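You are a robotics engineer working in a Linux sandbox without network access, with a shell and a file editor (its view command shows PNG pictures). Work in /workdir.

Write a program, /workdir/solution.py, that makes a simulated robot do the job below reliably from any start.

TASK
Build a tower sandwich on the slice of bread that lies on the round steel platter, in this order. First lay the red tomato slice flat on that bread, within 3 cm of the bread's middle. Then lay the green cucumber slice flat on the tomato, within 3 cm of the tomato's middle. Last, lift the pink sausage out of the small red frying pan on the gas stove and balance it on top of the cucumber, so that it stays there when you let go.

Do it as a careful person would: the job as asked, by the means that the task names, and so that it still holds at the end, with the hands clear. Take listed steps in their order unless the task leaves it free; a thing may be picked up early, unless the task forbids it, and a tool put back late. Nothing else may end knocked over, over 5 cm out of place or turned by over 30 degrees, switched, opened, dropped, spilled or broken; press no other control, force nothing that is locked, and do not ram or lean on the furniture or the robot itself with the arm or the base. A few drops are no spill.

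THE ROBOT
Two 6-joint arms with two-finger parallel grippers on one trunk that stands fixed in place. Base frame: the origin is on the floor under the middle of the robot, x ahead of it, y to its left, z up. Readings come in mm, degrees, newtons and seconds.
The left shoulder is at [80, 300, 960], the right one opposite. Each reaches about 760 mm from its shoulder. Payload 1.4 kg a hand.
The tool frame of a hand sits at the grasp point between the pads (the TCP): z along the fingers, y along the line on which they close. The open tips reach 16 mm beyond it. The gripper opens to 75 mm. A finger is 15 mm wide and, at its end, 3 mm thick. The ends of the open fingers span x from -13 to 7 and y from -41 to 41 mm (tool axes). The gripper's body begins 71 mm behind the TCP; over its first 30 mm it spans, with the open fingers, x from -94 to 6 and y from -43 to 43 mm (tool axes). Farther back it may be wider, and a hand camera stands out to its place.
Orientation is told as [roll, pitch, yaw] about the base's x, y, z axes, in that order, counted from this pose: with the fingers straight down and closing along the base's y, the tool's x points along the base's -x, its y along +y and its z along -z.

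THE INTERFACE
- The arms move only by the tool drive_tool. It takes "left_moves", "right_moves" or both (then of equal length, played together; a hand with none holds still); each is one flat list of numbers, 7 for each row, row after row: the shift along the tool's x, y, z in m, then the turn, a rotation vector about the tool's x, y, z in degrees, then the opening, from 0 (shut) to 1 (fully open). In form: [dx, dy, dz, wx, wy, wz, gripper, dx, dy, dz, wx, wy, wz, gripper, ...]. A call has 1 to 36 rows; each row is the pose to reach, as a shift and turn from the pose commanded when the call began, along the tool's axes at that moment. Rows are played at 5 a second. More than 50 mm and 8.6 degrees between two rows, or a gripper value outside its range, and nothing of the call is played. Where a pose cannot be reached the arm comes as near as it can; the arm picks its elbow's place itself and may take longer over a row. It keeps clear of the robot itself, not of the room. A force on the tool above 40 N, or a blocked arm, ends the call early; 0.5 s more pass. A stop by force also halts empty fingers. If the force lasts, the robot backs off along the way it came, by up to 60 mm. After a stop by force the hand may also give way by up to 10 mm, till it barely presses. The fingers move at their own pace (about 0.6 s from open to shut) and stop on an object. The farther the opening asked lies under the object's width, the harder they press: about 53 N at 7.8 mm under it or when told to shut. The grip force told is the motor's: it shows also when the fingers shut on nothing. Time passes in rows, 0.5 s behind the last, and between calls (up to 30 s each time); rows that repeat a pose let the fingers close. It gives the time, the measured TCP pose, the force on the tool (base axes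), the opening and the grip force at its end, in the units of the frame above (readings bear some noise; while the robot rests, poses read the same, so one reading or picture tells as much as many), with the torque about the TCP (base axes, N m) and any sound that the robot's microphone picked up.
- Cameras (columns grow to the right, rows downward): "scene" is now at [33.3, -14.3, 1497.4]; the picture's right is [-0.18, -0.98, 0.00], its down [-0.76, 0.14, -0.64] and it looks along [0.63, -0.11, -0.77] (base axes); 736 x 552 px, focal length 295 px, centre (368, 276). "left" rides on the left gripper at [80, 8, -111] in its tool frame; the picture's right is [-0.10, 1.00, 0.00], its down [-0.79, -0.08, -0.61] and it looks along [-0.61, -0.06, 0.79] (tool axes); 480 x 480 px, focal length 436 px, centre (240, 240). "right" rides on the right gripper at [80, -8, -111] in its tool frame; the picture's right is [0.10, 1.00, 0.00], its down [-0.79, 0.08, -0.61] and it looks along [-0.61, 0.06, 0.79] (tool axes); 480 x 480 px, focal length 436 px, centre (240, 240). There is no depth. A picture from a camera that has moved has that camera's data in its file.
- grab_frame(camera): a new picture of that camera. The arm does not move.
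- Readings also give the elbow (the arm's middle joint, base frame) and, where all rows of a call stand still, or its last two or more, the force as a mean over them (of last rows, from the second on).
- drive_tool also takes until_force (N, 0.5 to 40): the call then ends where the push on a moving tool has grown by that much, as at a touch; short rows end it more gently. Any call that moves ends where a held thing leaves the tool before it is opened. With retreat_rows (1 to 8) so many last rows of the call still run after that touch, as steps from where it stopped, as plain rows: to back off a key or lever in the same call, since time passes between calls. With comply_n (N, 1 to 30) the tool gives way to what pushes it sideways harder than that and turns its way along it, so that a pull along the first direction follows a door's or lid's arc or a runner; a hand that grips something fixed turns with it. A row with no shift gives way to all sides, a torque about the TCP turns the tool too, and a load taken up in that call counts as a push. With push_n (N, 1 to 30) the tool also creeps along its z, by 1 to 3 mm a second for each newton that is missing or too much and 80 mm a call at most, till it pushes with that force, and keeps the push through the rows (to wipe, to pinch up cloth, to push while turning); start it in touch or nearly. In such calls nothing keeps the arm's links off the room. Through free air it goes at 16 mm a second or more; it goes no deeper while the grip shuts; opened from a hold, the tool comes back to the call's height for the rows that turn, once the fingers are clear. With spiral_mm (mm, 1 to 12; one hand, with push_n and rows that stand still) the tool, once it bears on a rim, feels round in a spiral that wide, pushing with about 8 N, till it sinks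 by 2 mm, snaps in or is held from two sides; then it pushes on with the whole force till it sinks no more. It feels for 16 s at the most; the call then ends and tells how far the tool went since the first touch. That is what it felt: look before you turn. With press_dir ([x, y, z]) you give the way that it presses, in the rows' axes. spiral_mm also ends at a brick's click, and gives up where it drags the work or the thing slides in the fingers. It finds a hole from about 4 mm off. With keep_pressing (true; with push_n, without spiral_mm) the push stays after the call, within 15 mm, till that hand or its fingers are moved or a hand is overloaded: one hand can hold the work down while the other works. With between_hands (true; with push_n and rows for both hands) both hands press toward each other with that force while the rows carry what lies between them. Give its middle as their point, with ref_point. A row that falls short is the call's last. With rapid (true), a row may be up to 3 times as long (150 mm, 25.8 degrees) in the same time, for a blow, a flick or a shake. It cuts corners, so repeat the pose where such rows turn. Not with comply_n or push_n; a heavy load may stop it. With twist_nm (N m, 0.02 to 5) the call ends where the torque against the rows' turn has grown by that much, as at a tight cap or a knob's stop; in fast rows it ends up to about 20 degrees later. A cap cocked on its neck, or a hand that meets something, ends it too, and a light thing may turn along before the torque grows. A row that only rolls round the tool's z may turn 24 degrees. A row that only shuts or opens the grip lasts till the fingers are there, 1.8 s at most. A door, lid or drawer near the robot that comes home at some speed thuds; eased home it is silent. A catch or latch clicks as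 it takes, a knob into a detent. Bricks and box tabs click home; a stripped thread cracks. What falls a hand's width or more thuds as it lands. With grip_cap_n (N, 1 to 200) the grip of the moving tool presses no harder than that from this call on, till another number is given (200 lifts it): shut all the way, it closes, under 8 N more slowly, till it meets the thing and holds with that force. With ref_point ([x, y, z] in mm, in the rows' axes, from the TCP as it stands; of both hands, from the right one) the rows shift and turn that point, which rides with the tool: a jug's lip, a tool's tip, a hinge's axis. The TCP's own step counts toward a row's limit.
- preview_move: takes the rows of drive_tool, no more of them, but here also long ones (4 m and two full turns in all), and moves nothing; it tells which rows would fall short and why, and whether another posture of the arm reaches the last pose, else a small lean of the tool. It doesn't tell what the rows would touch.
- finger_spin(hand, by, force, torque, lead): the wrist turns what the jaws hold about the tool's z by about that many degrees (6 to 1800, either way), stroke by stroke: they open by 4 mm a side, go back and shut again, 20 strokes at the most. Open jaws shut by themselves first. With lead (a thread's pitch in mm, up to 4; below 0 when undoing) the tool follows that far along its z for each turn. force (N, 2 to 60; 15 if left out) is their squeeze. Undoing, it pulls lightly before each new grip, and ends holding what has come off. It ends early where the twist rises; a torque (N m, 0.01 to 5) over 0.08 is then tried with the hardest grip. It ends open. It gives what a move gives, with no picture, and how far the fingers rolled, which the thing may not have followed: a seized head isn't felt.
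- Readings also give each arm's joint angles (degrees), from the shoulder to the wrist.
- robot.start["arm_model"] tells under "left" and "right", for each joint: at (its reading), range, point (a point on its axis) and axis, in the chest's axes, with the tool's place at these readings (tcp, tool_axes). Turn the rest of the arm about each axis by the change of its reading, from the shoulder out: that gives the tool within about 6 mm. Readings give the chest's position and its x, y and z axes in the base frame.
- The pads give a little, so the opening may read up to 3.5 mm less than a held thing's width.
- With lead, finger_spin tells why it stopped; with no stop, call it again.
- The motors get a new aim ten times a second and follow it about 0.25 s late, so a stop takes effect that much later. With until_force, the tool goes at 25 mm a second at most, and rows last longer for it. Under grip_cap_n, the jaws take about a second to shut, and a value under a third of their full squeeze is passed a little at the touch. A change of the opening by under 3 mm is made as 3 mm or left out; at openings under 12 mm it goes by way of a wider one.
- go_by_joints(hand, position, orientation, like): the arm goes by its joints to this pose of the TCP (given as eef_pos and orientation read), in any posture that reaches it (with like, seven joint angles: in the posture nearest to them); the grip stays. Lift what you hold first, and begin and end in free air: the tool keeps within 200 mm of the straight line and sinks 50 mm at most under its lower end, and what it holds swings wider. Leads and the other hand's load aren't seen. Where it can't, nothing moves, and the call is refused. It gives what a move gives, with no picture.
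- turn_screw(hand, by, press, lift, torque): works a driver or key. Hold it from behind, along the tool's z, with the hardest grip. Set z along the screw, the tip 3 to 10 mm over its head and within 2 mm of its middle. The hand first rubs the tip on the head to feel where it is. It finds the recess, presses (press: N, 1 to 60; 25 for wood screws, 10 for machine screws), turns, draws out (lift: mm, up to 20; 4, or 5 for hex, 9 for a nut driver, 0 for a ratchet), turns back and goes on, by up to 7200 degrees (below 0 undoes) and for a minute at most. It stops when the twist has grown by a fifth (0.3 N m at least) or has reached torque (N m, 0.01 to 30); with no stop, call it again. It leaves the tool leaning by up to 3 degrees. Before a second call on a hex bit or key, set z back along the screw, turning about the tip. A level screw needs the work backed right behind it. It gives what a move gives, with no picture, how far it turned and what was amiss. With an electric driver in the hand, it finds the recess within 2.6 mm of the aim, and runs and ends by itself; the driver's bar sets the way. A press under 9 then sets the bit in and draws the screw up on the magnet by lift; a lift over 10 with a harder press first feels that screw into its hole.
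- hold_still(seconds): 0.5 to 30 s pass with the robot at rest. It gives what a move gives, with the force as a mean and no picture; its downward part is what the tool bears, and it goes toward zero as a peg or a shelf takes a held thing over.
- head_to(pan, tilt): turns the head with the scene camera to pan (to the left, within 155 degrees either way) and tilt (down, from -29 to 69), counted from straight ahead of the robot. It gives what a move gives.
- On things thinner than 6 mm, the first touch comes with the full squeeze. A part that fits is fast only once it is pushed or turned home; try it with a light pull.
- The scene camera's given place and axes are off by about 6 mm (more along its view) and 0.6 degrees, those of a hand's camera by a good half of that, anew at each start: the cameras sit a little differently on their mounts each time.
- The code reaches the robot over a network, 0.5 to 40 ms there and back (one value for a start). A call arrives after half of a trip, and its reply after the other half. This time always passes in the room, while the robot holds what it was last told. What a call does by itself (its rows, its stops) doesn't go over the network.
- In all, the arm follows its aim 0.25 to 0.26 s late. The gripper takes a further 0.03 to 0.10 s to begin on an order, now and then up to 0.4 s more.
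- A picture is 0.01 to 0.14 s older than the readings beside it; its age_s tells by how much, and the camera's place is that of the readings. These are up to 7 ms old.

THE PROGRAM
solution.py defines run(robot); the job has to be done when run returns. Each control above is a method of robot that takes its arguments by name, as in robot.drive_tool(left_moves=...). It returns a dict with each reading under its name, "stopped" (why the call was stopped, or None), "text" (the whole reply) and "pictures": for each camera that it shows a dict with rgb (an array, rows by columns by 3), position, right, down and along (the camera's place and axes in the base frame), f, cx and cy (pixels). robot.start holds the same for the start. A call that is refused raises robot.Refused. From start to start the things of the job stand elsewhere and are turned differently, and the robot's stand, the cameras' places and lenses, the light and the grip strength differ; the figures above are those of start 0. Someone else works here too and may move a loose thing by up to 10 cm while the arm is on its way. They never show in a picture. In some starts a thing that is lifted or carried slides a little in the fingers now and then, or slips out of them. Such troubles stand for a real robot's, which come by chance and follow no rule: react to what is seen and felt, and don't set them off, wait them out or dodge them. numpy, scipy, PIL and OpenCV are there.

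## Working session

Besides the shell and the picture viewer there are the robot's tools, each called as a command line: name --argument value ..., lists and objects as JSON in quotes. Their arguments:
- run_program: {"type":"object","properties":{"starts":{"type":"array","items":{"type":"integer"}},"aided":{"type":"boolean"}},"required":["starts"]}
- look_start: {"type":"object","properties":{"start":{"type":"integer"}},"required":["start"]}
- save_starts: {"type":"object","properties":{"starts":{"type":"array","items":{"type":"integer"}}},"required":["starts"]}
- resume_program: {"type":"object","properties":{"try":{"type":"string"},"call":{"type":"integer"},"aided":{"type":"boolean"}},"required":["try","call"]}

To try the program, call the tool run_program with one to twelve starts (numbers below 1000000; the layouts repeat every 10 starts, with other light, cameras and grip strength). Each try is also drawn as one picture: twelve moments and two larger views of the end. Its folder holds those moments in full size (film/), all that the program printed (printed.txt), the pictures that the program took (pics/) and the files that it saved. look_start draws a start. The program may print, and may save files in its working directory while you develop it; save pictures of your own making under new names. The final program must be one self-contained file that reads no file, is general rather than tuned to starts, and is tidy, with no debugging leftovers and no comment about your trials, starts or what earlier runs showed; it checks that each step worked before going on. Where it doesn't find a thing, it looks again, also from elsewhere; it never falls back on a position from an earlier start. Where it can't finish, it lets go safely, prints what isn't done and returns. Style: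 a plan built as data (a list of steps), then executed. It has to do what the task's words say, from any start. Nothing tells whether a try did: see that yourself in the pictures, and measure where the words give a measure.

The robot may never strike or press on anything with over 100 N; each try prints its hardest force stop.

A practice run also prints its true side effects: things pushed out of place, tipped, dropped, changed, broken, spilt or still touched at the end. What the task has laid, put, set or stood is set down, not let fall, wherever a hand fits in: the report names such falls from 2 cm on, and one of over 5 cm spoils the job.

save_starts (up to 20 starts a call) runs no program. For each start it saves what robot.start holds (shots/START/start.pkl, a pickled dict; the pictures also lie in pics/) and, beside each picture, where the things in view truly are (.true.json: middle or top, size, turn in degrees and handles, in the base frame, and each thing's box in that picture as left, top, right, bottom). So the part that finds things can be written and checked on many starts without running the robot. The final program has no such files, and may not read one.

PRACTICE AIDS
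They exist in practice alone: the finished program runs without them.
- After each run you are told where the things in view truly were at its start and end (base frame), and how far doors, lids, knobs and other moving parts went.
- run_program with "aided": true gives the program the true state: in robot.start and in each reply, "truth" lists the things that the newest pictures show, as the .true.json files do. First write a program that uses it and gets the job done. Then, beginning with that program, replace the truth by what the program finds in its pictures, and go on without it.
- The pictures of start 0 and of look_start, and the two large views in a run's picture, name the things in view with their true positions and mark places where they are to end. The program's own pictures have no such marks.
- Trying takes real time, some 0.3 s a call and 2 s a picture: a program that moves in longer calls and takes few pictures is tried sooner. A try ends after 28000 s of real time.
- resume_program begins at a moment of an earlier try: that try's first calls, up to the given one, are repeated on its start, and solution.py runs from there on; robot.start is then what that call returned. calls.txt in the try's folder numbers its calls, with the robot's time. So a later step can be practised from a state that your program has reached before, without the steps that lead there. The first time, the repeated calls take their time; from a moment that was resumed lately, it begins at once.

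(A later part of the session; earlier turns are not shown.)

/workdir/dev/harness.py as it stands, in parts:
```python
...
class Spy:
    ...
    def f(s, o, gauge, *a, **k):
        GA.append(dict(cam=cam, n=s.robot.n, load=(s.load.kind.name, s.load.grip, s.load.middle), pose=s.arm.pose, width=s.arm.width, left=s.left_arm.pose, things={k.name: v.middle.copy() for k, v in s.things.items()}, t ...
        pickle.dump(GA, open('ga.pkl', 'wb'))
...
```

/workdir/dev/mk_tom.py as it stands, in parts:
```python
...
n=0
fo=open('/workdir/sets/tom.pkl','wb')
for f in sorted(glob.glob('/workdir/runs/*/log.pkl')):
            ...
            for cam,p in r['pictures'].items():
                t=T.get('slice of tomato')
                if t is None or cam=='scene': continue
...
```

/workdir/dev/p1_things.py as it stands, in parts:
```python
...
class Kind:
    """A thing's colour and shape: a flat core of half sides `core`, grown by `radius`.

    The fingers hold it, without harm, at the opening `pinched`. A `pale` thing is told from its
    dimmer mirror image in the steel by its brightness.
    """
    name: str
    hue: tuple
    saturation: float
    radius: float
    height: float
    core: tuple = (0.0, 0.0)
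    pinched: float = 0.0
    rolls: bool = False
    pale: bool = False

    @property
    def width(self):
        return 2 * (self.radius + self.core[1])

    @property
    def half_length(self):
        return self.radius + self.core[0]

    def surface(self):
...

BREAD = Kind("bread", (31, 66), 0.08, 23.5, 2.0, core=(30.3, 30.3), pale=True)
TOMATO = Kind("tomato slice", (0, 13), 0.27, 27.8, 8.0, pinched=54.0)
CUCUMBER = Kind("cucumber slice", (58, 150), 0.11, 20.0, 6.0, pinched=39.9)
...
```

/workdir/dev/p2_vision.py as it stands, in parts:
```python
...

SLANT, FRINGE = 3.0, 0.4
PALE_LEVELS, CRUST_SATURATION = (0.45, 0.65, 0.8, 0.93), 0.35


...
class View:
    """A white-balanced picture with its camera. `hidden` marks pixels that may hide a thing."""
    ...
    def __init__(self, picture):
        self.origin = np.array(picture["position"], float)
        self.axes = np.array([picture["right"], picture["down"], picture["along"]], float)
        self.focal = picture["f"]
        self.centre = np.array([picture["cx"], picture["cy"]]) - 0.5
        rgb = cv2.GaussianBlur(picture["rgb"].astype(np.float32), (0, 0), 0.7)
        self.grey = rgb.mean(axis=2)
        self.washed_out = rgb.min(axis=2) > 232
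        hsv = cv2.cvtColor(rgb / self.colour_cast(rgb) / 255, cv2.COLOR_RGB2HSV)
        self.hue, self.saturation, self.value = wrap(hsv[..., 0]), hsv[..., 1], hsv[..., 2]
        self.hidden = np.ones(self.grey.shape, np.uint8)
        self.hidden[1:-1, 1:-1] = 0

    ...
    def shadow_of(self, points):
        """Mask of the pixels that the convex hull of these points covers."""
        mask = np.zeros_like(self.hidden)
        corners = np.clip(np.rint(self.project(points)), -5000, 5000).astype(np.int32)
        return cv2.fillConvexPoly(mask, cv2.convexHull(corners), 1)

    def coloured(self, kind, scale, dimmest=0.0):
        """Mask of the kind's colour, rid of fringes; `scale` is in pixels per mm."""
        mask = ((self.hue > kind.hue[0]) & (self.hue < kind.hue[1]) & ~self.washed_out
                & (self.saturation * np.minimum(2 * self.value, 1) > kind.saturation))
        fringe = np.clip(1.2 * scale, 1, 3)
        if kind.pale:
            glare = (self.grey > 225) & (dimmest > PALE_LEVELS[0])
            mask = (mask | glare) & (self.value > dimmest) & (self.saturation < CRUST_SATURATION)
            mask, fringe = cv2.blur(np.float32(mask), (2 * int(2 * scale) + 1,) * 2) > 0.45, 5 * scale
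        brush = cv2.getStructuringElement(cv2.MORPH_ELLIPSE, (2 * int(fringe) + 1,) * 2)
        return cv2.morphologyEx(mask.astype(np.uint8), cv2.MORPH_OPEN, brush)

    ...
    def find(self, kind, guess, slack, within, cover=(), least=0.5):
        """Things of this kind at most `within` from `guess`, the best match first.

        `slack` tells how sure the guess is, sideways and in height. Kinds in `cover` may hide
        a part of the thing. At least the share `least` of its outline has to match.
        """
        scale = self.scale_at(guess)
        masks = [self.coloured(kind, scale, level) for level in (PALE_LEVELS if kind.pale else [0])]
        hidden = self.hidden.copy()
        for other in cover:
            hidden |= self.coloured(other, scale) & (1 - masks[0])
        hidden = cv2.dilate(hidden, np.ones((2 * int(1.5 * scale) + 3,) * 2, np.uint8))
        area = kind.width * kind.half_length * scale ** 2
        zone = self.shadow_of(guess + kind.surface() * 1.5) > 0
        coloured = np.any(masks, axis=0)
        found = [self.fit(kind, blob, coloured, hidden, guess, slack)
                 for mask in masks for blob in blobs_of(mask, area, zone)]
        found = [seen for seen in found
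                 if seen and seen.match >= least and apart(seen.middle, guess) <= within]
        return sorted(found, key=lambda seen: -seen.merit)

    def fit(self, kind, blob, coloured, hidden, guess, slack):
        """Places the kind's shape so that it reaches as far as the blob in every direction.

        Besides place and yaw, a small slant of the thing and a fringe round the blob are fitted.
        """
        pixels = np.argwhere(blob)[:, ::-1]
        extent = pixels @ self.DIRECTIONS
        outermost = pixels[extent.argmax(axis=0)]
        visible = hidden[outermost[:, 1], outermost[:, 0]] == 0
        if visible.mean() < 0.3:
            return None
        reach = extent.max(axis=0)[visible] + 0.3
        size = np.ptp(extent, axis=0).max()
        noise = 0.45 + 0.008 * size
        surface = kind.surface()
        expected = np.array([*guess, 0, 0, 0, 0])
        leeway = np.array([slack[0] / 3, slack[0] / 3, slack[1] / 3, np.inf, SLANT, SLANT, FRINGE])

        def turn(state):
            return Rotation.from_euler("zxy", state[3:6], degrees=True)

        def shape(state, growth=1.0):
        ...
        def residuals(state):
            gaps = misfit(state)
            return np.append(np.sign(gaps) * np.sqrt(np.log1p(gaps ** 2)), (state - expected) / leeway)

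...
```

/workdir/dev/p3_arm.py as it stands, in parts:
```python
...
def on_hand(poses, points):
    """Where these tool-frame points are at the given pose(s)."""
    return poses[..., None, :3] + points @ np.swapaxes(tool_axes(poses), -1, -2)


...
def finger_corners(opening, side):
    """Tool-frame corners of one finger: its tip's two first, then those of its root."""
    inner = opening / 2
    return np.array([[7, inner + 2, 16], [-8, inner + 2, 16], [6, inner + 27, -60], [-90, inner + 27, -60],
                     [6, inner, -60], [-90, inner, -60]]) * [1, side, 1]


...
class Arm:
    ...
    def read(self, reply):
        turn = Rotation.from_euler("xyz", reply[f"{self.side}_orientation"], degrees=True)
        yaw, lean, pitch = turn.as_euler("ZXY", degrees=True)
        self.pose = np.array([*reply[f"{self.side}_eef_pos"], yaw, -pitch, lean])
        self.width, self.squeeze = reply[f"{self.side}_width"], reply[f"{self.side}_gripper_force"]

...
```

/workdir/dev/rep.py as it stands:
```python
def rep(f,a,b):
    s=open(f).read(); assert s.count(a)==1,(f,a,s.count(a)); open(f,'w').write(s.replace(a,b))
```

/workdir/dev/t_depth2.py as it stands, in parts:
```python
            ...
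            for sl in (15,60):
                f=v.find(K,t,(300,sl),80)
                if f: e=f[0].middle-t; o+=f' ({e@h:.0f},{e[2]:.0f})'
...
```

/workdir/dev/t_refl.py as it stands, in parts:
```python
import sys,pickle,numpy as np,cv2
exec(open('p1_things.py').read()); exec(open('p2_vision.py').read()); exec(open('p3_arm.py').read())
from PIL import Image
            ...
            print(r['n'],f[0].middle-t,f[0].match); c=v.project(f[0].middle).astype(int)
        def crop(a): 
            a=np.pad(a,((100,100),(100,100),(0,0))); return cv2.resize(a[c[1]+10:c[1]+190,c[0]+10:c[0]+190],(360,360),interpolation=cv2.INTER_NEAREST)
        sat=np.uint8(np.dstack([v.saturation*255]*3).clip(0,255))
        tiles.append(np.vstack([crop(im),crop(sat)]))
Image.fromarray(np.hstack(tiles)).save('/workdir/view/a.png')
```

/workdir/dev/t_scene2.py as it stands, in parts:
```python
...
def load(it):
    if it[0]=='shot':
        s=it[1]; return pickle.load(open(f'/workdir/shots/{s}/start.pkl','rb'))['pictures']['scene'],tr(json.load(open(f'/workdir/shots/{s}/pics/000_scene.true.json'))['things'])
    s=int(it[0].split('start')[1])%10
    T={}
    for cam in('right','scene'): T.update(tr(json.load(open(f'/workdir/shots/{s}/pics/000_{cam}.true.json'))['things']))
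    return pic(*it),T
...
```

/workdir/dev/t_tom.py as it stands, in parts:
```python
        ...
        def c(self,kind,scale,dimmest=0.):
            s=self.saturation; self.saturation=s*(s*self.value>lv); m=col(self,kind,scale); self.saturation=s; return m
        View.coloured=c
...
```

```bash
cd /workdir/dev; sed -i 's/^LV=.*/LV=(0,0.35,0.42,0.5,0.58)/; s/self.saturation=s\*(s\*self.value>lv)/self.saturation=s*(s>lv)/' t_tom.py; export OMP_NUM_THREADS=1 OPENBLAS_NUM_THREADS=1; (python t_tom.py 0 & python t_tom.py 1; wait); cat > t_tom2.py <<'P'
import pickle,numpy as np
np.set_printoptions(suppress=True,precision=0,linewidth=200)
R=pickle.load(open('/tmp/tom0.pkl','rb'))+pickle.load(open('/tmp/tom1.pkl','rb')); R.sort(key=lambda r:r['i'])
print(len(R))
def al(r,e): y=np.radians(r['pose'][3]); return np.array([e[0]*np.cos(y)+e[1]*np.sin(y),-e[0]*np.sin(y)+e[1]*np.cos(y),e[2]])
for lv in R[0]['fits']:
    E=np.array([[*al(r,r['fits'][lv][0]),*r['fits'][lv][1:]] for r in R if r['fits'][lv] and r['dist']<205])
    print(lv,len(E),sum(r['fits'][lv] is None for r in R),'mean',E.mean(0)[:3].round(1).tolist(),'sd',E.std(0)[:3].round(1).tolist(),'match<.95',(E[:,3]<.95).sum(), 'merit',np.quantile(E[:,4],[0,.05,.5]).round(2).tolist())
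k=0
for r in R:
    F=r['fits']; P=np.array([f[0] for f in F.values() if f])
    if len(P) and (np.ptp(P,axis=0).max()>5.0):
        k+=1
        if k%2 or '046' in r['run']: print(r['run'][:3],r['run'][9:],r['n'],'t',int(r['pose'][4]),'|'.join(f"{al(r,f[0])[0]:.0f},{al(r,f[0])[2]:.0f} {f[1]:.2f} {f[2]:.2f}" if f else '-' for f in F.values()))
print(k)
P
python t_tom2.py | cut -c1-220 | tail -60
```

```text
014 2 10 t 0 -2,6 1.00 0.87|-2,5 0.97 0.83|-2,4 0.83 0.66|-1,2 0.78 0.57|1,-1 0.72 0.50
020 0 20 t 10 -2,-5 1.00 0.90|-1,-7 1.00 0.90|-1,-8 1.00 0.90|1,-9 1.00 0.75|4,-14 0.89 0.41
020 3 8 t 9 -4,3 1.00 0.90|-3,2 1.00 0.90|-2,1 1.00 0.90|-1,-1 1.00 0.89|1,-3 1.00 0.88
020 6 10 t 9 0,6 0.92 0.82|1,4 0.97 0.77|3,1 0.92 0.56|6,-5 0.64 0.27|9,-11 0.61 0.22
020 6 39 t 8 1,5 1.00 0.89|3,3 0.97 0.73|4,0 0.86 0.51|6,-5 0.64 0.28|10,-11 0.61 0.23
021 0 18 t 10 -2,-5 1.00 0.90|-1,-7 1.00 0.90|-0,-8 1.00 0.90|1,-10 1.00 0.74|4,-14 0.89 0.41
021 107 10 t 12 -4,7 0.92 0.83|-4,7 0.94 0.86|-3,6 1.00 0.88|-2,4 0.97 0.75|-1,2 0.81 0.31
021 5 10 t 15 -6,3 0.94 0.84|-6,3 1.00 0.90|-5,3 1.00 0.90|-4,1 0.92 0.74|-2,-2 0.69 0.47
022 113 8 t 9 2,3 1.00 0.89|3,1 1.00 0.90|4,-0 1.00 0.89|5,-2 1.00 0.88|7,-4 1.00 0.74
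022 115 14 t 12 1,11 1.00 0.89|3,8 0.97 0.75|5,6 0.92 0.63|7,0 0.67 0.38|9,-2 0.67 0.35
023 111 311 t 14 2,-1 1.00 0.90|2,-2 1.00 0.90|3,-3 1.00 0.90|4,-4 0.97 0.72|7,-9 0.97 0.39
023 114 41 t 20 0,7 1.00 0.89|0,7 1.00 0.89|1,6 0.97 0.86|2,5 0.97 0.86|8,-2 0.89 0.57
023 115 12 t 11 5,8 0.89 0.74|7,6 0.83 0.57|8,3 0.81 0.48|9,-0 0.67 0.36|12,-4 0.64 0.33
023 119 46 t 10 5,2 1.00 0.89|5,1 1.00 0.85|6,-0 1.00 0.75|9,-4 0.94 0.46|-
023 119 274 t 10 8,-2 0.92 0.82|8,-3 0.92 0.81|9,-4 0.89 0.77|11,-8 0.86 0.56|-
023 120 10 t 10 -3,-4 1.00 0.90|-3,-5 1.00 0.90|-2,-6 1.00 0.89|-1,-8 1.00 0.79|1,-11 0.89 0.32
023 120 36 t 10 4,-12 0.94 0.84|5,-13 0.94 0.84|5,-14 0.94 0.83|6,-16 1.00 0.86|8,-18 0.94 0.46
023 120 60 t 10 4,-13 0.94 0.84|4,-13 0.94 0.83|5,-15 0.94 0.83|6,-16 0.94 0.80|8,-18 0.92 0.43
023 120 111 t 10 3,-12 0.94 0.83|3,-13 0.94 0.83|4,-14 0.94 0.82|5,-15 0.94 0.81|6,-18 0.92 0.42
023 120 135 t 11 2,-8 0.78 0.62|2,-9 0.75 0.58|3,-10 0.83 0.60|4,-12 0.78 0.52|7,-16 0.92 0.57
023 120 182 t 10 3,-12 0.94 0.83|4,-13 0.94 0.83|4,-14 0.94 0.83|5,-15 0.94 0.81|7,-18 0.89 0.42
023 120 232 t 11 1,-8 0.75 0.60|1,-9 0.78 0.60|2,-10 0.81 0.59|3,-11 0.81 0.52|7,-16 0.89 0.53
023 120 279 t 10 4,-13 0.92 0.81|4,-14 0.94 0.83|5,-15 0.94 0.83|6,-16 0.94 0.81|7,-18 0.86 0.38
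026 115 14 t 11 1,12 0.97 0.87|2,9 1.00 0.76|4,6 0.92 0.61|7,-0 0.69 0.38|9,-4 0.67 0.34
026 122 8 t 10 -7,14 1.00 0.90|-7,13 1.00 0.88|-6,11 0.97 0.64|-4,9 0.89 0.35|-
026 127 10 t 12 3,6 0.83 0.73|3,5 0.89 0.77|4,4 1.00 0.84|5,2 0.92 0.60|7,-3 0.58 0.22
032 205 42 t 15 10,3 1.00 0.63|11,-1 0.75 0.36|12,-5 0.58 0.23|13,-7 0.56 0.20|15,-9 0.50 0.17
033 206 8 t 9 4,5 0.97 0.87|5,4 0.97 0.86|6,3 0.97 0.86|7,1 1.00 0.74|13,-7 0.92 0.35
034 405 10 t 11 10,2 0.94 0.84|10,2 0.94 0.84|11,1 0.94 0.82|12,-1 0.94 0.73|14,-6 0.78 0.50
034 415 8 t 10 5,9 0.89 0.65|6,7 0.89 0.57|10,2 0.81 0.30|-|-
039 410 10 t 10 -1,-7 1.00 0.90|-0,-8 1.00 0.90|0,-9 1.00 0.90|1,-11 1.00 0.75|4,-14 0.89 0.36
039 412 10 t 0 -4,14 1.00 0.86|-4,13 0.97 0.81|-4,13 0.83 0.62|-3,11 0.78 0.52|-1,9 0.75 0.46
039 416 8 t 9 1,6 0.97 0.87|2,4 0.97 0.87|3,4 0.97 0.76|7,-1 1.00 0.52|-
039 418 8 t 0 16,5 0.94 0.77|16,4 0.92 0.74|16,3 0.89 0.71|17,1 0.86 0.67|18,-1 0.81 0.61
039 425 10 t 18 7,9 0.72 0.62|5,9 0.64 0.55|10,7 0.81 0.69|10,6 0.94 0.75|12,4 0.97 0.44
043 430 10 t 10 -8,-1 1.00 0.91|-7,-1 1.00 0.91|-6,-2 1.00 0.91|-6,-4 1.00 0.81|-4,-7 0.92 0.36
043 431 10 t 29 -5,-4 0.94 0.83|-1,-6 0.92 0.81|1,-6 0.97 0.86|3,-7 1.00 0.89|4,-8 1.00 0.88
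043 436 10 t 11 -3,10 1.00 0.88|-1,7 0.97 0.72|1,4 0.94 0.53|-|-
043 448 8 t 4 10,8 0.97 0.70|10,8 0.92 0.59|10,6 0.89 0.50|11,4 0.83 0.37|12,2 0.75 0.24
044 460 82 t 14 -2,2 1.00 0.89|-2,1 1.00 0.89|-1,1 1.00 0.88|-0,-1 1.00 0.87|3,-5 0.89 0.65
044 466 12 t 10 -9,2 1.00 0.89|-8,1 1.00 0.88|-6,-0 1.00 0.88|-5,-2 1.00 0.87|-3,-3 1.00 0.73
044 468 8 t 0 6,4 0.89 0.68|6,4 0.86 0.64|7,1 0.83 0.59|8,-1 0.81 0.54|9,-5 0.69 0.43
045 473 8 t 9 4,6 1.00 0.89|5,5 1.00 0.89|5,4 1.00 0.88|7,2 1.00 0.88|8,-0 1.00 0.87
045 475 10 t 15 2,7 0.92 0.76|2,6 0.92 0.71|3,4 0.89 0.53|5,0 0.75 0.34|9,-8 0.61 0.24
046 481 8 t 25 -8,-2 1.00 0.87|-7,-3 0.97 0.85|-6,-4 1.00 0.87|-4,-5 1.00 0.86|-3,-7 1.00 0.85
046 481 10 t 32 -10,1 0.92 0.80|-6,-1 0.97 0.85|-4,-1 1.00 0.88|-2,-2 1.00 0.86|-1,-4 0.92 0.63
046 481 47 t 9 -8,-0 1.00 0.87|-7,-2 1.00 0.86|-5,-4 1.00 0.79|-3,-6 1.00 0.70|-2,-9 0.92 0.51
046 481 49 t 41 -11,7 0.81 0.69|-9,6 0.83 0.71|-8,6 0.83 0.68|-5,5 0.83 0.62|-4,5 0.83 0.60
046 481 87 t 30 -11,-2 0.94 0.82|-10,-2 0.97 0.85|-8,-3 1.00 0.87|-5,-5 1.00 0.87|-2,-8 0.97 0.50
046 481 89 t 41 -16,0 0.86 0.75|-13,-1 0.78 0.66|-7,-2 0.67 0.53|-2,-3 0.83 0.62|1,-4 0.92 0.69
046 481 130 t 30 -15,-0 0.97 0.80|-14,-0 1.00 0.87|-12,-2 0.97 0.85|-10,-3 1.00 0.87|-7,-5 0.97 0.56
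046 481 132 t 29 -7,3 0.67 0.42|-5,3 0.72 0.48|-4,2 0.81 0.62|-2,0 0.94 0.80|-1,-1 1.00 0.83
046 481 172 t 14 -13,4 1.00 0.86|-12,3 1.00 0.86|-11,2 1.00 0.86|-10,0 1.00 0.86|-7,-2 1.00 0.85
046 481 174 t 10 -5,5 1.00 0.86|-5,5 1.00 0.86|-4,3 1.00 0.86|-2,2 1.00 0.86|-1,0 1.00 0.85
046 483 8 t 9 3,-1 1.00 0.90|4,-3 1.00 0.90|5,-4 1.00 0.90|6,-5 1.00 0.89|8,-9 1.00 0.54
046 486 8 t 9 -2,3 1.00 0.89|-1,2 1.00 0.86|1,-1 1.00 0.63|4,-6 0.92 0.36|-
046 492 10 t 0 -2,7 0.97 0.84|-1,5 0.94 0.80|-1,5 0.83 0.67|-0,3 0.78 0.58|1,-0 0.75 0.53
046 497 48 t 10 0,4 1.00 0.90|1,2 1.00 0.90|2,1 1.00 0.74|4,-2 0.94 0.46|-
046 497 50 t 15 1,2 1.00 0.91|1,1 1.00 0.91|2,0 1.00 0.90|3,-1 1.00 0.84|4,-4 0.75 0.30
117
```

```bash
cd /workdir/dev; cp p2_vision.py p2_prev.txt; python - <<'P'
from rep import rep
f='p2_vision.py'
rep(f,'''        self.washed_out = rgb.min(axis=2) > 232
''','''        self.washed_out = rgb.min(axis=2) > 232
        self.edginess = cv2.morphologyEx(rgb, cv2.MORPH_GRADIENT, np.ones((5, 5), np.uint8)).max(axis=2)
''')
rep(f,'''        outermost = pixels[extent.argmax(axis=0)]
        visible = hidden[outermost[:, 1], outermost[:, 0]] == 0
''','''        outermost = tuple(pixels[extent.argmax(axis=0), ::-1].T)
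        edginess = self.edginess[outermost]
        visible = (hidden[outermost] == 0) & (edginess >= min(LEAST_EDGE, EDGE_SHARE * np.quantile(edginess, 0.75)))
''')
rep(f,'''SLANT, FRINGE = 3.0, 0.4
''','''SLANT, FRINGE = 3.0, 0.4
LEAST_EDGE, EDGE_SHARE = 30, 0.4
''')
P
cat > t_tom.py <<'P'
import sys,pickle,numpy as np,cv2
cv2.setNumThreads(1)
exec(open('p1_things.py').read()); exec(open('p2_vision.py').read()); exec(open('p3_arm.py').read())
def items():
    f=open('/workdir/sets/tom.pkl','rb')
    while 1:
        try: yield pickle.load(f)
        except EOFError: return
part=int(sys.argv[1]); res=[]
LV=eval(sys.argv[2])
for i,o in enumerate(items()):
    t=o['T']['slice of tomato']
    if i%2!=part or t[2]>820: continue
    v=View(o['pic']); l=o['last']; side=o['cam']
    yaw,lean,pitch=Rotation.from_euler('xyz',l[side+'_orientation'],degrees=True).as_euler('ZXY',degrees=True); pose=np.array([*l[side+'_eef_pos'],yaw,-pitch,lean])
    for s in(-1,1): v.hidden|=v.shadow_of(on_hand(pose,finger_corners(l[side+'_width'],s)))
    row=dict(i=i,run=o['run'],n=o['n'],t=t,pose=pose,dist=np.linalg.norm(t-v.origin),fits={})
    for lv in LV:
        LEAST_EDGE,EDGE_SHARE=lv
        f=v.find(TOMATO,t+0.,(15,30),40)
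        row['fits'][lv]=(f[0].middle-t,f[0].match,f[0].merit) if f else None
    res.append(row)
pickle.dump(res,open(f'/tmp/tom{part}.pkl','wb'))
P
sed -i 's/max()>5.0/max()>2.5/; s/if k%2 or/if 1 or/' t_tom2.py
export OMP_NUM_THREADS=1 OPENBLAS_NUM_THREADS=1; A="[(0,1),(20,1),(30,1),(40,1),(55,1)]"; (python t_tom.py 0 "$A" & python t_tom.py 1 "$A"; wait); python t_tom2.py | cut -c1-200 | head -60
```

```text
343
(0, 1) 176 5 mean [0.2, -1.6, 2.2] sd [4.4, 5.4, 5.8] match<.95 63 merit [0.56, 0.67, 0.88]
(20, 1) 176 5 mean [0.5, -1.6, 2.2] sd [4.3, 5.4, 5.8] match<.95 29 merit [0.45, 0.75, 0.88]
(30, 1) 176 4 mean [0.6, -1.6, 2.3] sd [4.3, 5.4, 5.8] match<.95 28 merit [0.43, 0.74, 0.88]
(40, 1) 176 6 mean [0.5, -1.6, 2.3] sd [4.3, 5.4, 5.8] match<.95 40 merit [0.43, 0.71, 0.88]
(55, 1) 174 11 mean [0.5, -1.6, 2.4] sd [4.3, 5.4, 5.7] match<.95 70 merit [0.42, 0.54, 0.85]
007 2 7 t 0 -2,4 0.94 0.76|-2,4 0.94 0.76|-2,4 0.94 0.76|-2,4 0.94 0.76|1,-0 0.51 0.40
023 111 253 t 12 3,-1 1.00 0.90|3,-1 1.00 0.90|3,-1 1.00 0.90|3,-1 1.00 0.90|0,1 0.77 0.65
023 111 280 t 10 -7,2 0.67 0.53|-4,-0 0.96 0.77|-4,-0 0.96 0.77|-4,-0 0.96 0.77|-4,-0 0.96 0.77
023 114 41 t 20 0,7 1.00 0.89|0,7 1.00 0.89|1,7 0.93 0.80|-1,8 0.86 0.74|2,6 0.73 0.64
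023 114 70 t 20 1,6 0.86 0.75|4,6 1.00 0.81|3,6 1.00 0.84|3,6 1.00 0.84|2,7 0.81 0.68
023 119 96 t 10 9,-4 0.92 0.81|9,-4 0.92 0.81|9,-4 0.92 0.81|9,-4 0.92 0.81|13,-7 1.00 0.87
023 119 123 t 10 9,-3 0.92 0.81|9,-3 0.92 0.81|9,-3 0.92 0.81|9,-3 0.92 0.81|13,-7 1.00 0.86
023 119 150 t 10 9,-3 0.92 0.81|9,-3 0.92 0.81|9,-3 0.92 0.81|9,-3 0.92 0.81|12,-6 1.00 0.87
023 119 176 t 10 10,-4 0.94 0.83|10,-4 0.94 0.83|10,-4 0.94 0.83|10,-5 0.94 0.83|13,-7 1.00 0.87
023 119 200 t 10 9,-3 0.92 0.81|9,-3 0.92 0.81|9,-3 0.92 0.81|9,-3 0.91 0.81|12,-6 1.00 0.87
023 119 227 t 10 9,-3 0.92 0.81|9,-3 0.92 0.81|9,-3 0.92 0.81|11,-5 1.00 0.88|13,-7 1.00 0.86
023 119 252 t 10 9,-4 0.94 0.84|9,-4 0.94 0.84|9,-4 0.94 0.84|9,-4 0.94 0.84|12,-7 1.00 0.86
023 120 62 t 11 2,-4 1.00 0.89|2,-4 1.00 0.89|-0,-4 0.93 0.79|-0,-4 0.93 0.78|-4,-0 0.68 0.54
023 120 159 t 11 2,-4 0.97 0.87|2,-4 0.97 0.86|-0,-3 0.89 0.75|-1,-3 0.96 0.80|-3,-1 0.68 0.54
023 120 256 t 12 2,-4 0.97 0.87|2,-4 0.97 0.86|-1,-3 0.89 0.74|-1,-3 0.96 0.79|-2,-2 0.73 0.59
032 205 8 t 10 9,2 0.86 0.47|9,2 0.86 0.47|9,2 0.86 0.47|9,1 0.78 0.43|8,5 0.56 0.29
039 425 10 t 18 7,9 0.72 0.62|10,7 1.00 0.81|10,7 1.00 0.81|11,7 1.00 0.78|11,7 0.98 0.78
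043 431 10 t 29 -5,-4 0.94 0.83|-1,-4 0.96 0.71|-0,-4 0.94 0.67|-1,-4 0.85 0.63|-1,-4 0.85 0.63
043 451 10 t 29 -7,-3 0.97 0.87|-6,-3 1.00 0.88|-4,-3 1.00 0.78|-4,-3 0.90 0.70|-4,-3 0.85 0.66
044 460 47 t 26 -0,-5 0.97 0.87|-0,-5 0.97 0.87|-0,-5 0.97 0.87|0,-5 0.91 0.81|5,-8 0.82 0.64
046 481 10 t 32 -10,1 0.92 0.80|-8,0 0.86 0.73|-5,1 0.92 0.65|-4,1 0.94 0.62|-4,1 0.81 0.53
046 481 87 t 30 -11,-2 0.94 0.82|-11,-2 0.94 0.82|-12,-1 1.00 0.87|-9,-3 0.93 0.80|-6,-3 0.73 0.57
046 481 89 t 41 -16,0 0.86 0.75|-6,0 0.85 0.45|-6,0 0.81 0.43|-6,0 0.81 0.43|-6,0 0.81 0.43
046 481 130 t 30 -15,-0 0.97 0.80|-13,-1 0.94 0.77|-13,-1 0.93 0.76|-14,-1 1.00 0.82|-10,-2 0.81 0.62
046 481 132 t 29 -7,3 0.67 0.42|-5,3 0.94 0.55|-5,3 0.94 0.55|-5,3 0.94 0.55|-5,3 0.85 0.50
25
```

```bash
cd /workdir/dev; cp p2_prev.txt p2_vision.py; cp p1_things.py p1_prev.txt; python - <<'P'
from rep import rep
f='p1_things.py'
rep(f,'''    The fingers hold it, without harm, at the opening `pinched`. A `pale` thing is told from its
    dimmer mirror image in the steel by its brightness.
''','''    The fingers hold it, without harm, at the opening `pinched`. It is told from its fainter mirror
    image in the steel at one of its `levels`: of brightness if it is `pale`, else of saturation.
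''')
rep(f,'''    pale: bool = False
''','''    pale: bool = False
    levels: tuple = (0.0,)
''')
rep(f,'core=(30.3, 30.3), pale=True)','core=(30.3, 30.3), pale=True, levels=(0.45, 0.65, 0.8, 0.93))')
rep(f,'8.0, pinched=54.0)','8.0, pinched=54.0, levels=(0.0, 0.54))')
f='p2_vision.py'
rep(f,'''PALE_LEVELS, CRUST_SATURATION = (0.45, 0.65, 0.8, 0.93), 0.35
''','''CLEAR_EDGE, BLURRED_EDGE_WEIGHT = 30, 0.3
CRUST_SATURATION = 0.35
''')
rep(f,'''        self.washed_out = rgb.min(axis=2) > 232
''','''        self.washed_out = rgb.min(axis=2) > 232
        self.edges = cv2.morphologyEx(rgb, cv2.MORPH_GRADIENT, np.ones((5, 5), np.uint8)).max(axis=2) > CLEAR_EDGE
''')
rep(f,'''    def coloured(self, kind, scale, dimmest=0.0):''','''    def coloured(self, kind, scale, level=0.0):''')
rep(f,'''            glare = (self.grey > 225) & (dimmest > PALE_LEVELS[0])
            mask = (mask | glare) & (self.value > dimmest) & (self.saturation < CRUST_SATURATION)
            mask, fringe = cv2.blur(np.float32(mask), (2 * int(2 * scale) + 1,) * 2) > 0.45, 5 * scale
''','''            glare = (self.grey > 225) & (level > kind.levels[0])
            mask = (mask | glare) & (self.value > level) & (self.saturation < CRUST_SATURATION)
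            mask, fringe = cv2.blur(np.float32(mask), (2 * int(2 * scale) + 1,) * 2) > 0.45, 5 * scale
        else:
            mask &= self.saturation > level
''')
rep(f,'for level in (PALE_LEVELS if kind.pale else [0])]','for level in kind.levels]')
rep(f,'''        Besides place and yaw, a small slant of the thing and a fringe round the blob are fitted.
''','''        Besides place and yaw, a small slant of the thing and a fringe round the blob are fitted.
        Where the blob fades out, as a mirror image does, it counts for less than at a clear edge.
''')
rep(f,'''        outermost = pixels[extent.argmax(axis=0)]
        visible = hidden[outermost[:, 1], outermost[:, 0]] == 0
''','''        outermost = tuple(pixels[extent.argmax(axis=0), ::-1].T)
        visible = hidden[outermost] == 0
''')
rep(f,'''        size = np.ptp(extent, axis=0).max()
''','''        weight = np.where(self.edges[outermost][visible], 1.0, BLURRED_EDGE_WEIGHT)
        size = np.ptp(extent, axis=0).max()
''')
rep(f,'np.append(np.sign(gaps) * np.sqrt(np.log1p(gaps ** 2)), (state','np.append(weight * np.sign(gaps) * np.sqrt(np.log1p(gaps ** 2)), (state')
P
grep -n "PALE_LEVELS\|dimmest" p*.py
python - <<'P'
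s=open('/workdir/dev/t_tom.py').read()
s=s.replace("LEAST_EDGE,EDGE_SHARE=lv","CLEAR_EDGE,BLURRED_EDGE_WEIGHT=30,lv[0]; K=replace(TOMATO,levels=lv[1:])").replace("v.find(TOMATO,","v.find(K,")
open('/workdir/dev/t_tom.py','w').write(s)
P
export OMP_NUM_THREADS=1 OPENBLAS_NUM_THREADS=1; A="[(1,0),(.3,0),(.3,0,.5),(.3,0,.56),(.3,0,.45,.6)]"; (python t_tom.py 0 "$A" & python t_tom.py 1 "$A"; wait); python t_tom2.py | cut -c1-200 | head -60
```

```text
343
(1, 0) 176 5 mean [0.2, -1.6, 2.2] sd [4.4, 5.4, 5.8] match<.95 63 merit [0.56, 0.67, 0.88]
(0.3, 0) 176 4 mean [0.5, -1.6, 2.2] sd [4.3, 5.4, 5.8] match<.95 90 merit [0.3, 0.59, 0.86]
(0.3, 0, 0.5) 176 4 mean [1.2, -1.5, 1.4] sd [4.4, 5.4, 6.2] match<.95 59 merit [0.4, 0.61, 0.88]
(0.3, 0, 0.56) 176 4 mean [1.1, -1.5, 1.5] sd [4.5, 5.4, 6.3] match<.95 72 merit [0.39, 0.61, 0.86]
(0.3, 0, 0.45, 0.6) 176 4 mean [1.3, -1.5, 1.2] sd [4.4, 5.4, 6.2] match<.95 59 merit [0.4, 0.62, 0.88]
008 0 28 t 9 -1,-6 0.86 0.76|-0,-6 0.81 0.70|1,-8 0.94 0.80|1,-9 0.89 0.75|1,-7 0.89 0.77
008 7 21 t 18 -2,1 0.94 0.85|-0,2 0.72 0.59|-0,2 0.72 0.59|-0,2 0.72 0.59|0,1 0.81 0.64
009 0 17 t 15 -1,-6 1.00 0.91|-1,-6 0.92 0.82|1,-9 1.00 0.90|-1,-6 0.92 0.82|1,-8 0.94 0.85
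009 0 25 t 15 0,-7 0.86 0.75|1,-7 0.81 0.69|3,-9 0.86 0.71|3,-10 0.89 0.70|2,-8 0.86 0.72
009 4 7 t 10 3,8 1.00 0.91|3,8 1.00 0.91|3,8 1.00 0.91|3,8 1.00 0.91|5,6 1.00 0.92
009 4 24 t 22 -1,7 0.86 0.76|-0,7 0.83 0.72|1,6 0.97 0.82|3,5 0.92 0.74|1,7 0.89 0.75
009 7 20 t 18 -3,2 0.92 0.82|-1,2 0.72 0.58|-1,2 0.72 0.58|-1,2 0.72 0.58|0,1 0.83 0.67
014 0 20 t 15 -0,-6 1.00 0.91|-0,-6 0.94 0.85|1,-8 1.00 0.90|2,-9 1.00 0.88|1,-7 1.00 0.91
014 0 62 t 10 -2,-6 1.00 0.90|-2,-6 1.00 0.90|-2,-6 1.00 0.90|-2,-6 1.00 0.90|-0,-8 1.00 0.90
020 0 20 t 10 -2,-5 1.00 0.90|-2,-5 1.00 0.90|-2,-5 1.00 0.90|-2,-5 1.00 0.90|-0,-8 1.00 0.91
020 0 22 t 9 -2,-5 1.00 0.91|-1,-5 0.92 0.83|0,-8 0.97 0.87|-1,-5 0.92 0.83|-0,-7 1.00 0.91
020 1 10 t 15 -3,-4 0.94 0.84|-3,-4 0.89 0.78|-1,-6 0.94 0.82|-1,-7 1.00 0.87|-0,-8 1.00 0.86
020 5 12 t 15 11,4 0.83 0.56|12,4 0.81 0.53|12,4 0.81 0.53|14,-0 0.86 0.54|12,4 0.81 0.53
021 0 18 t 10 -2,-5 1.00 0.90|-2,-5 1.00 0.90|-2,-5 1.00 0.90|-2,-5 1.00 0.90|-0,-8 1.00 0.90
021 0 20 t 15 -1,-6 1.00 0.91|-0,-6 0.94 0.85|1,-8 1.00 0.90|-0,-6 0.94 0.85|1,-7 0.94 0.85
021 107 10 t 12 -4,7 0.92 0.83|-4,8 0.92 0.83|-2,4 0.97 0.86|-4,8 0.92 0.83|-3,6 1.00 0.90
022 110 12 t 11 -6,-0 1.00 0.91|-5,-0 0.94 0.86|-4,-3 1.00 0.90|-5,-0 0.94 0.86|-5,-0 0.94 0.86
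022 113 8 t 9 2,3 1.00 0.89|2,3 1.00 0.89|2,3 1.00 0.89|2,3 1.00 0.89|4,-1 1.00 0.89
022 115 14 t 12 1,11 1.00 0.89|3,11 0.83 0.73|3,11 0.83 0.73|3,11 0.83 0.73|5,5 0.86 0.74
022 119 8 t 10 5,3 0.97 0.88|5,3 0.97 0.88|8,-2 1.00 0.89|5,3 0.97 0.88|6,1 1.00 0.90
023 111 10 t 18 0,-0 1.00 0.88|0,-0 0.97 0.86|0,-0 0.97 0.86|3,-2 1.00 0.87|3,-3 1.00 0.87
023 111 53 t 18 7,-8 0.86 0.75|7,-8 0.86 0.74|9,-9 0.89 0.77|9,-10 0.92 0.79|10,-11 0.94 0.82
023 111 76 t 19 -2,-4 0.97 0.85|-2,-4 0.97 0.85|1,-7 1.00 0.87|1,-8 1.00 0.86|-0,-6 1.00 0.87
023 111 133 t 15 7,-9 0.92 0.81|7,-9 0.89 0.78|7,-9 0.89 0.78|9,-11 0.92 0.81|9,-12 0.92 0.81
023 111 156 t 19 -2,-4 1.00 0.87|-2,-4 1.00 0.87|1,-7 1.00 0.87|-2,-4 1.00 0.87|-0,-6 1.00 0.87
023 111 183 t 20 -1,-4 1.00 0.87|-1,-4 1.00 0.87|1,-7 1.00 0.87|-1,-4 1.00 0.87|1,-6 1.00 0.87
023 111 280 t 10 -7,2 0.67 0.53|-4,0 0.69 0.56|-5,0 1.00 0.82|-4,-1 1.00 0.80|-5,1 1.00 0.82
023 114 70 t 20 1,6 0.86 0.75|3,6 0.69 0.58|5,4 0.89 0.72|6,3 0.97 0.76|7,3 0.97 0.75
023 114 102 t 26 12,1 0.89 0.79|13,1 0.83 0.73|15,-1 1.00 0.85|16,-1 1.00 0.83|14,-0 1.00 0.87
023 119 123 t 10 9,-3 0.92 0.81|9,-3 0.92 0.81|13,-8 0.92 0.81|9,-3 0.92 0.81|11,-6 0.92 0.81
023 119 152 t 0 5,-4 0.89 0.77|5,-4 0.89 0.77|5,-4 0.89 0.77|7,-7 0.94 0.81|8,-8 0.94 0.81
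023 119 178 t 0 5,-4 0.89 0.76|5,-4 0.89 0.76|5,-6 0.89 0.76|6,-7 0.92 0.78|5,-5 0.92 0.79
023 119 200 t 10 9,-3 0.92 0.81|9,-3 0.92 0.81|11,-7 0.92 0.82|9,-3 0.92 0.81|10,-5 0.92 0.82
023 119 227 t 10 9,-3 0.92 0.81|9,-3 0.92 0.81|11,-6 0.92 0.81|9,-3 0.92 0.81|10,-5 0.92 0.82
023 119 229 t 0 6,-4 0.89 0.77|6,-4 0.89 0.77|6,-4 0.89 0.77|7,-7 0.92 0.79|8,-8 0.92 0.78
023 119 276 t 38 5,6 0.83 0.72|6,6 0.83 0.72|8,5 1.00 0.86|9,5 1.00 0.85|7,6 1.00 0.87
023 119 301 t 15 15,-9 0.94 0.83|15,-9 0.94 0.83|17,-11 0.94 0.84|19,-15 0.94 0.84|16,-11 0.94 0.84
023 120 10 t 10 -3,-4 1.00 0.90|-3,-4 0.97 0.87|-1,-8 1.00 0.89|-3,-4 0.97 0.87|-2,-7 1.00 0.90
023 120 12 t 12 -2,-3 0.83 0.73|-1,-3 0.81 0.70|0,-5 0.86 0.74|1,-7 1.00 0.85|0,-5 0.86 0.74
023 120 36 t 10 4,-12 0.94 0.84|4,-12 0.94 0.84|6,-16 1.00 0.88|4,-12 0.94 0.84|5,-15 0.97 0.87
023 120 85 t 10 4,-13 0.92 0.81|5,-13 0.89 0.78|7,-16 0.92 0.80|5,-13 0.89 0.78|6,-15 0.92 0.81
023 120 111 t 10 3,-12 0.94 0.83|3,-12 0.92 0.81|5,-15 0.94 0.83|3,-12 0.92 0.81|4,-14 0.92 0.81
023 120 113 t 12 5,-11 0.81 0.69|6,-11 0.75 0.61|6,-11 0.75 0.61|6,-14 0.78 0.65|7,-13 0.75 0.61
023 120 133 t 10 4,-12 0.92 0.81|5,-12 0.83 0.72|6,-15 0.92 0.80|7,-17 0.86 0.75|6,-14 0.89 0.78
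023 120 157 t 10 4,-13 0.94 0.84|5,-13 0.92 0.81|6,-16 0.94 0.83|5,-13 0.92 0.81|6,-15 0.92 0.82
023 120 182 t 10 3,-12 0.94 0.83|4,-12 0.92 0.80|5,-15 0.94 0.82|6,-17 0.94 0.82|5,-14 0.92 0.81
023 120 208 t 10 4,-12 0.92 0.81|4,-13 0.92 0.80|6,-16 0.92 0.80|4,-13 0.92 0.80|4,-13 0.92 0.80
023 120 210 t 12 5,-11 0.78 0.65|6,-11 0.75 0.61|8,-13 0.78 0.62|7,-14 0.81 0.66|6,-11 0.75 0.61
023 120 254 t 10 5,-13 0.92 0.81|5,-13 0.92 0.81|7,-17 0.94 0.83|8,-18 0.94 0.82|7,-16 0.94 0.83
023 120 256 t 12 2,-4 0.97 0.87|-0,-3 0.72 0.61|-0,-3 0.72 0.61|-0,-3 0.72 0.61|4,-9 0.75 0.62
023 120 279 t 10 4,-13 0.92 0.81|4,-13 0.92 0.81|6,-16 0.94 0.83|4,-13 0.92 0.81|5,-15 0.92 0.82
026 114 10 t 20 3,8 1.00 0.91|4,8 0.94 0.86|6,6 1.00 0.88|4,8 0.94 0.86|5,6 1.00 0.90
026 120 12 t 12 -2,-3 0.83 0.73|-1,-3 0.81 0.69|0,-6 0.86 0.73|1,-7 0.94 0.79|-0,-5 0.86 0.74
026 127 10 t 12 3,6 0.83 0.73|3,6 0.83 0.72|5,2 0.92 0.77|3,6 0.83 0.72|4,3 0.94 0.81
```

```bash
cd /workdir/dev; cp p2_prev.txt p2_vision.py; cp p1_prev.txt p1_things.py; python - <<'P'
from rep import rep
f='p2_vision.py'
rep(f,'''        self.washed_out = rgb.min(axis=2) > 232
''','''        self.washed_out = rgb.min(axis=2) > 232
        self.edginess = cv2.morphologyEx(rgb, cv2.MORPH_GRADIENT, np.ones((5, 5), np.uint8)).max(axis=2)
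''')
rep(f,'''        outermost = pixels[extent.argmax(axis=0)]
        visible = hidden[outermost[:, 1], outermost[:, 0]] == 0
''','''        outermost = tuple(pixels[extent.argmax(axis=0), ::-1].T)
        edginess = self.edginess[outermost]
        visible = (hidden[outermost] == 0) & (edginess >= min(LEAST_EDGE, EDGE_SHARE * np.quantile(edginess, 0.75)))
''')
rep(f,'''SLANT, FRINGE = 3.0, 0.4
''','''SLANT, FRINGE = 3.0, 0.4
LEAST_EDGE, EDGE_SHARE = 30, 1
''')
s=open('t_refl.py').read()
s=s.replace("        def crop(a):","""        n,lab,st,_=cv2.connectedComponentsWithStats(m); px=np.argwhere(lab==lab[c[1]-12,c[0]] if lab[c[1]-12,c[0]] else lab==1+st[1:,4].argmax()); o=px[(px[:,::-1]@v.DIRECTIONS).argmax(0)]
        print(v.edginess[tuple(o.T)].astype(int).tolist())
        for y,x in o: cv2.circle(im,(int(x),int(y)),1,(0,255,0) if v.edginess[y,x]>=30 else (0,0,0),-1)
        def crop(a):""").replace("np.vstack([crop(im),crop(sat)])","crop(im)")
open('t_refl.py','w').write(s)
P
python t_refl.py 046_start481 10 49 89 130
```

```text
10 [-1.4  4.5  0.6] 0.92
[95, 94, 94, 109, 107, 116, 120, 121, 107, 107, 89, 80, 73, 73, 95, 111, 100, 97, 88, 48, 11, 11, 11, 13, 13, 14, 21, 19, 25, 23, 26, 31, 31, 31, 42, 40]
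49 [3.6 8.5 6.8] 1.0
[88, 81, 99, 112, 107, 107, 95, 93, 82, 50, 50, 56, 48, 48, 50, 65, 65, 69, 84, 96, 96, 90, 39, 38, 34, 13, 10, 8, 9, 7, 6, 6, 5, 8, 8, 88]
89 [-0.2  5.7  0.1] 0.8119658119658119
[106, 110, 110, 118, 118, 125, 132, 130, 122, 99, 134, 136, 137, 132, 125, 97, 97, 60, 65, 5, 10, 7, 6, 6, 3, 5, 5, 9, 13, 10, 10, 11, 15, 15, 14, 20]
130 [-10.3   8.3  -1.2] 0.9310344827586207
[57, 101, 101, 106, 108, 116, 116, 108, 103, 117, 107, 115, 141, 159, 147, 126, 99, 55, 34, 34, 14, 14, 14, 35, 33, 28, 28, 28, 29, 38, 45, 50, 50, 47, 40, 57]
```

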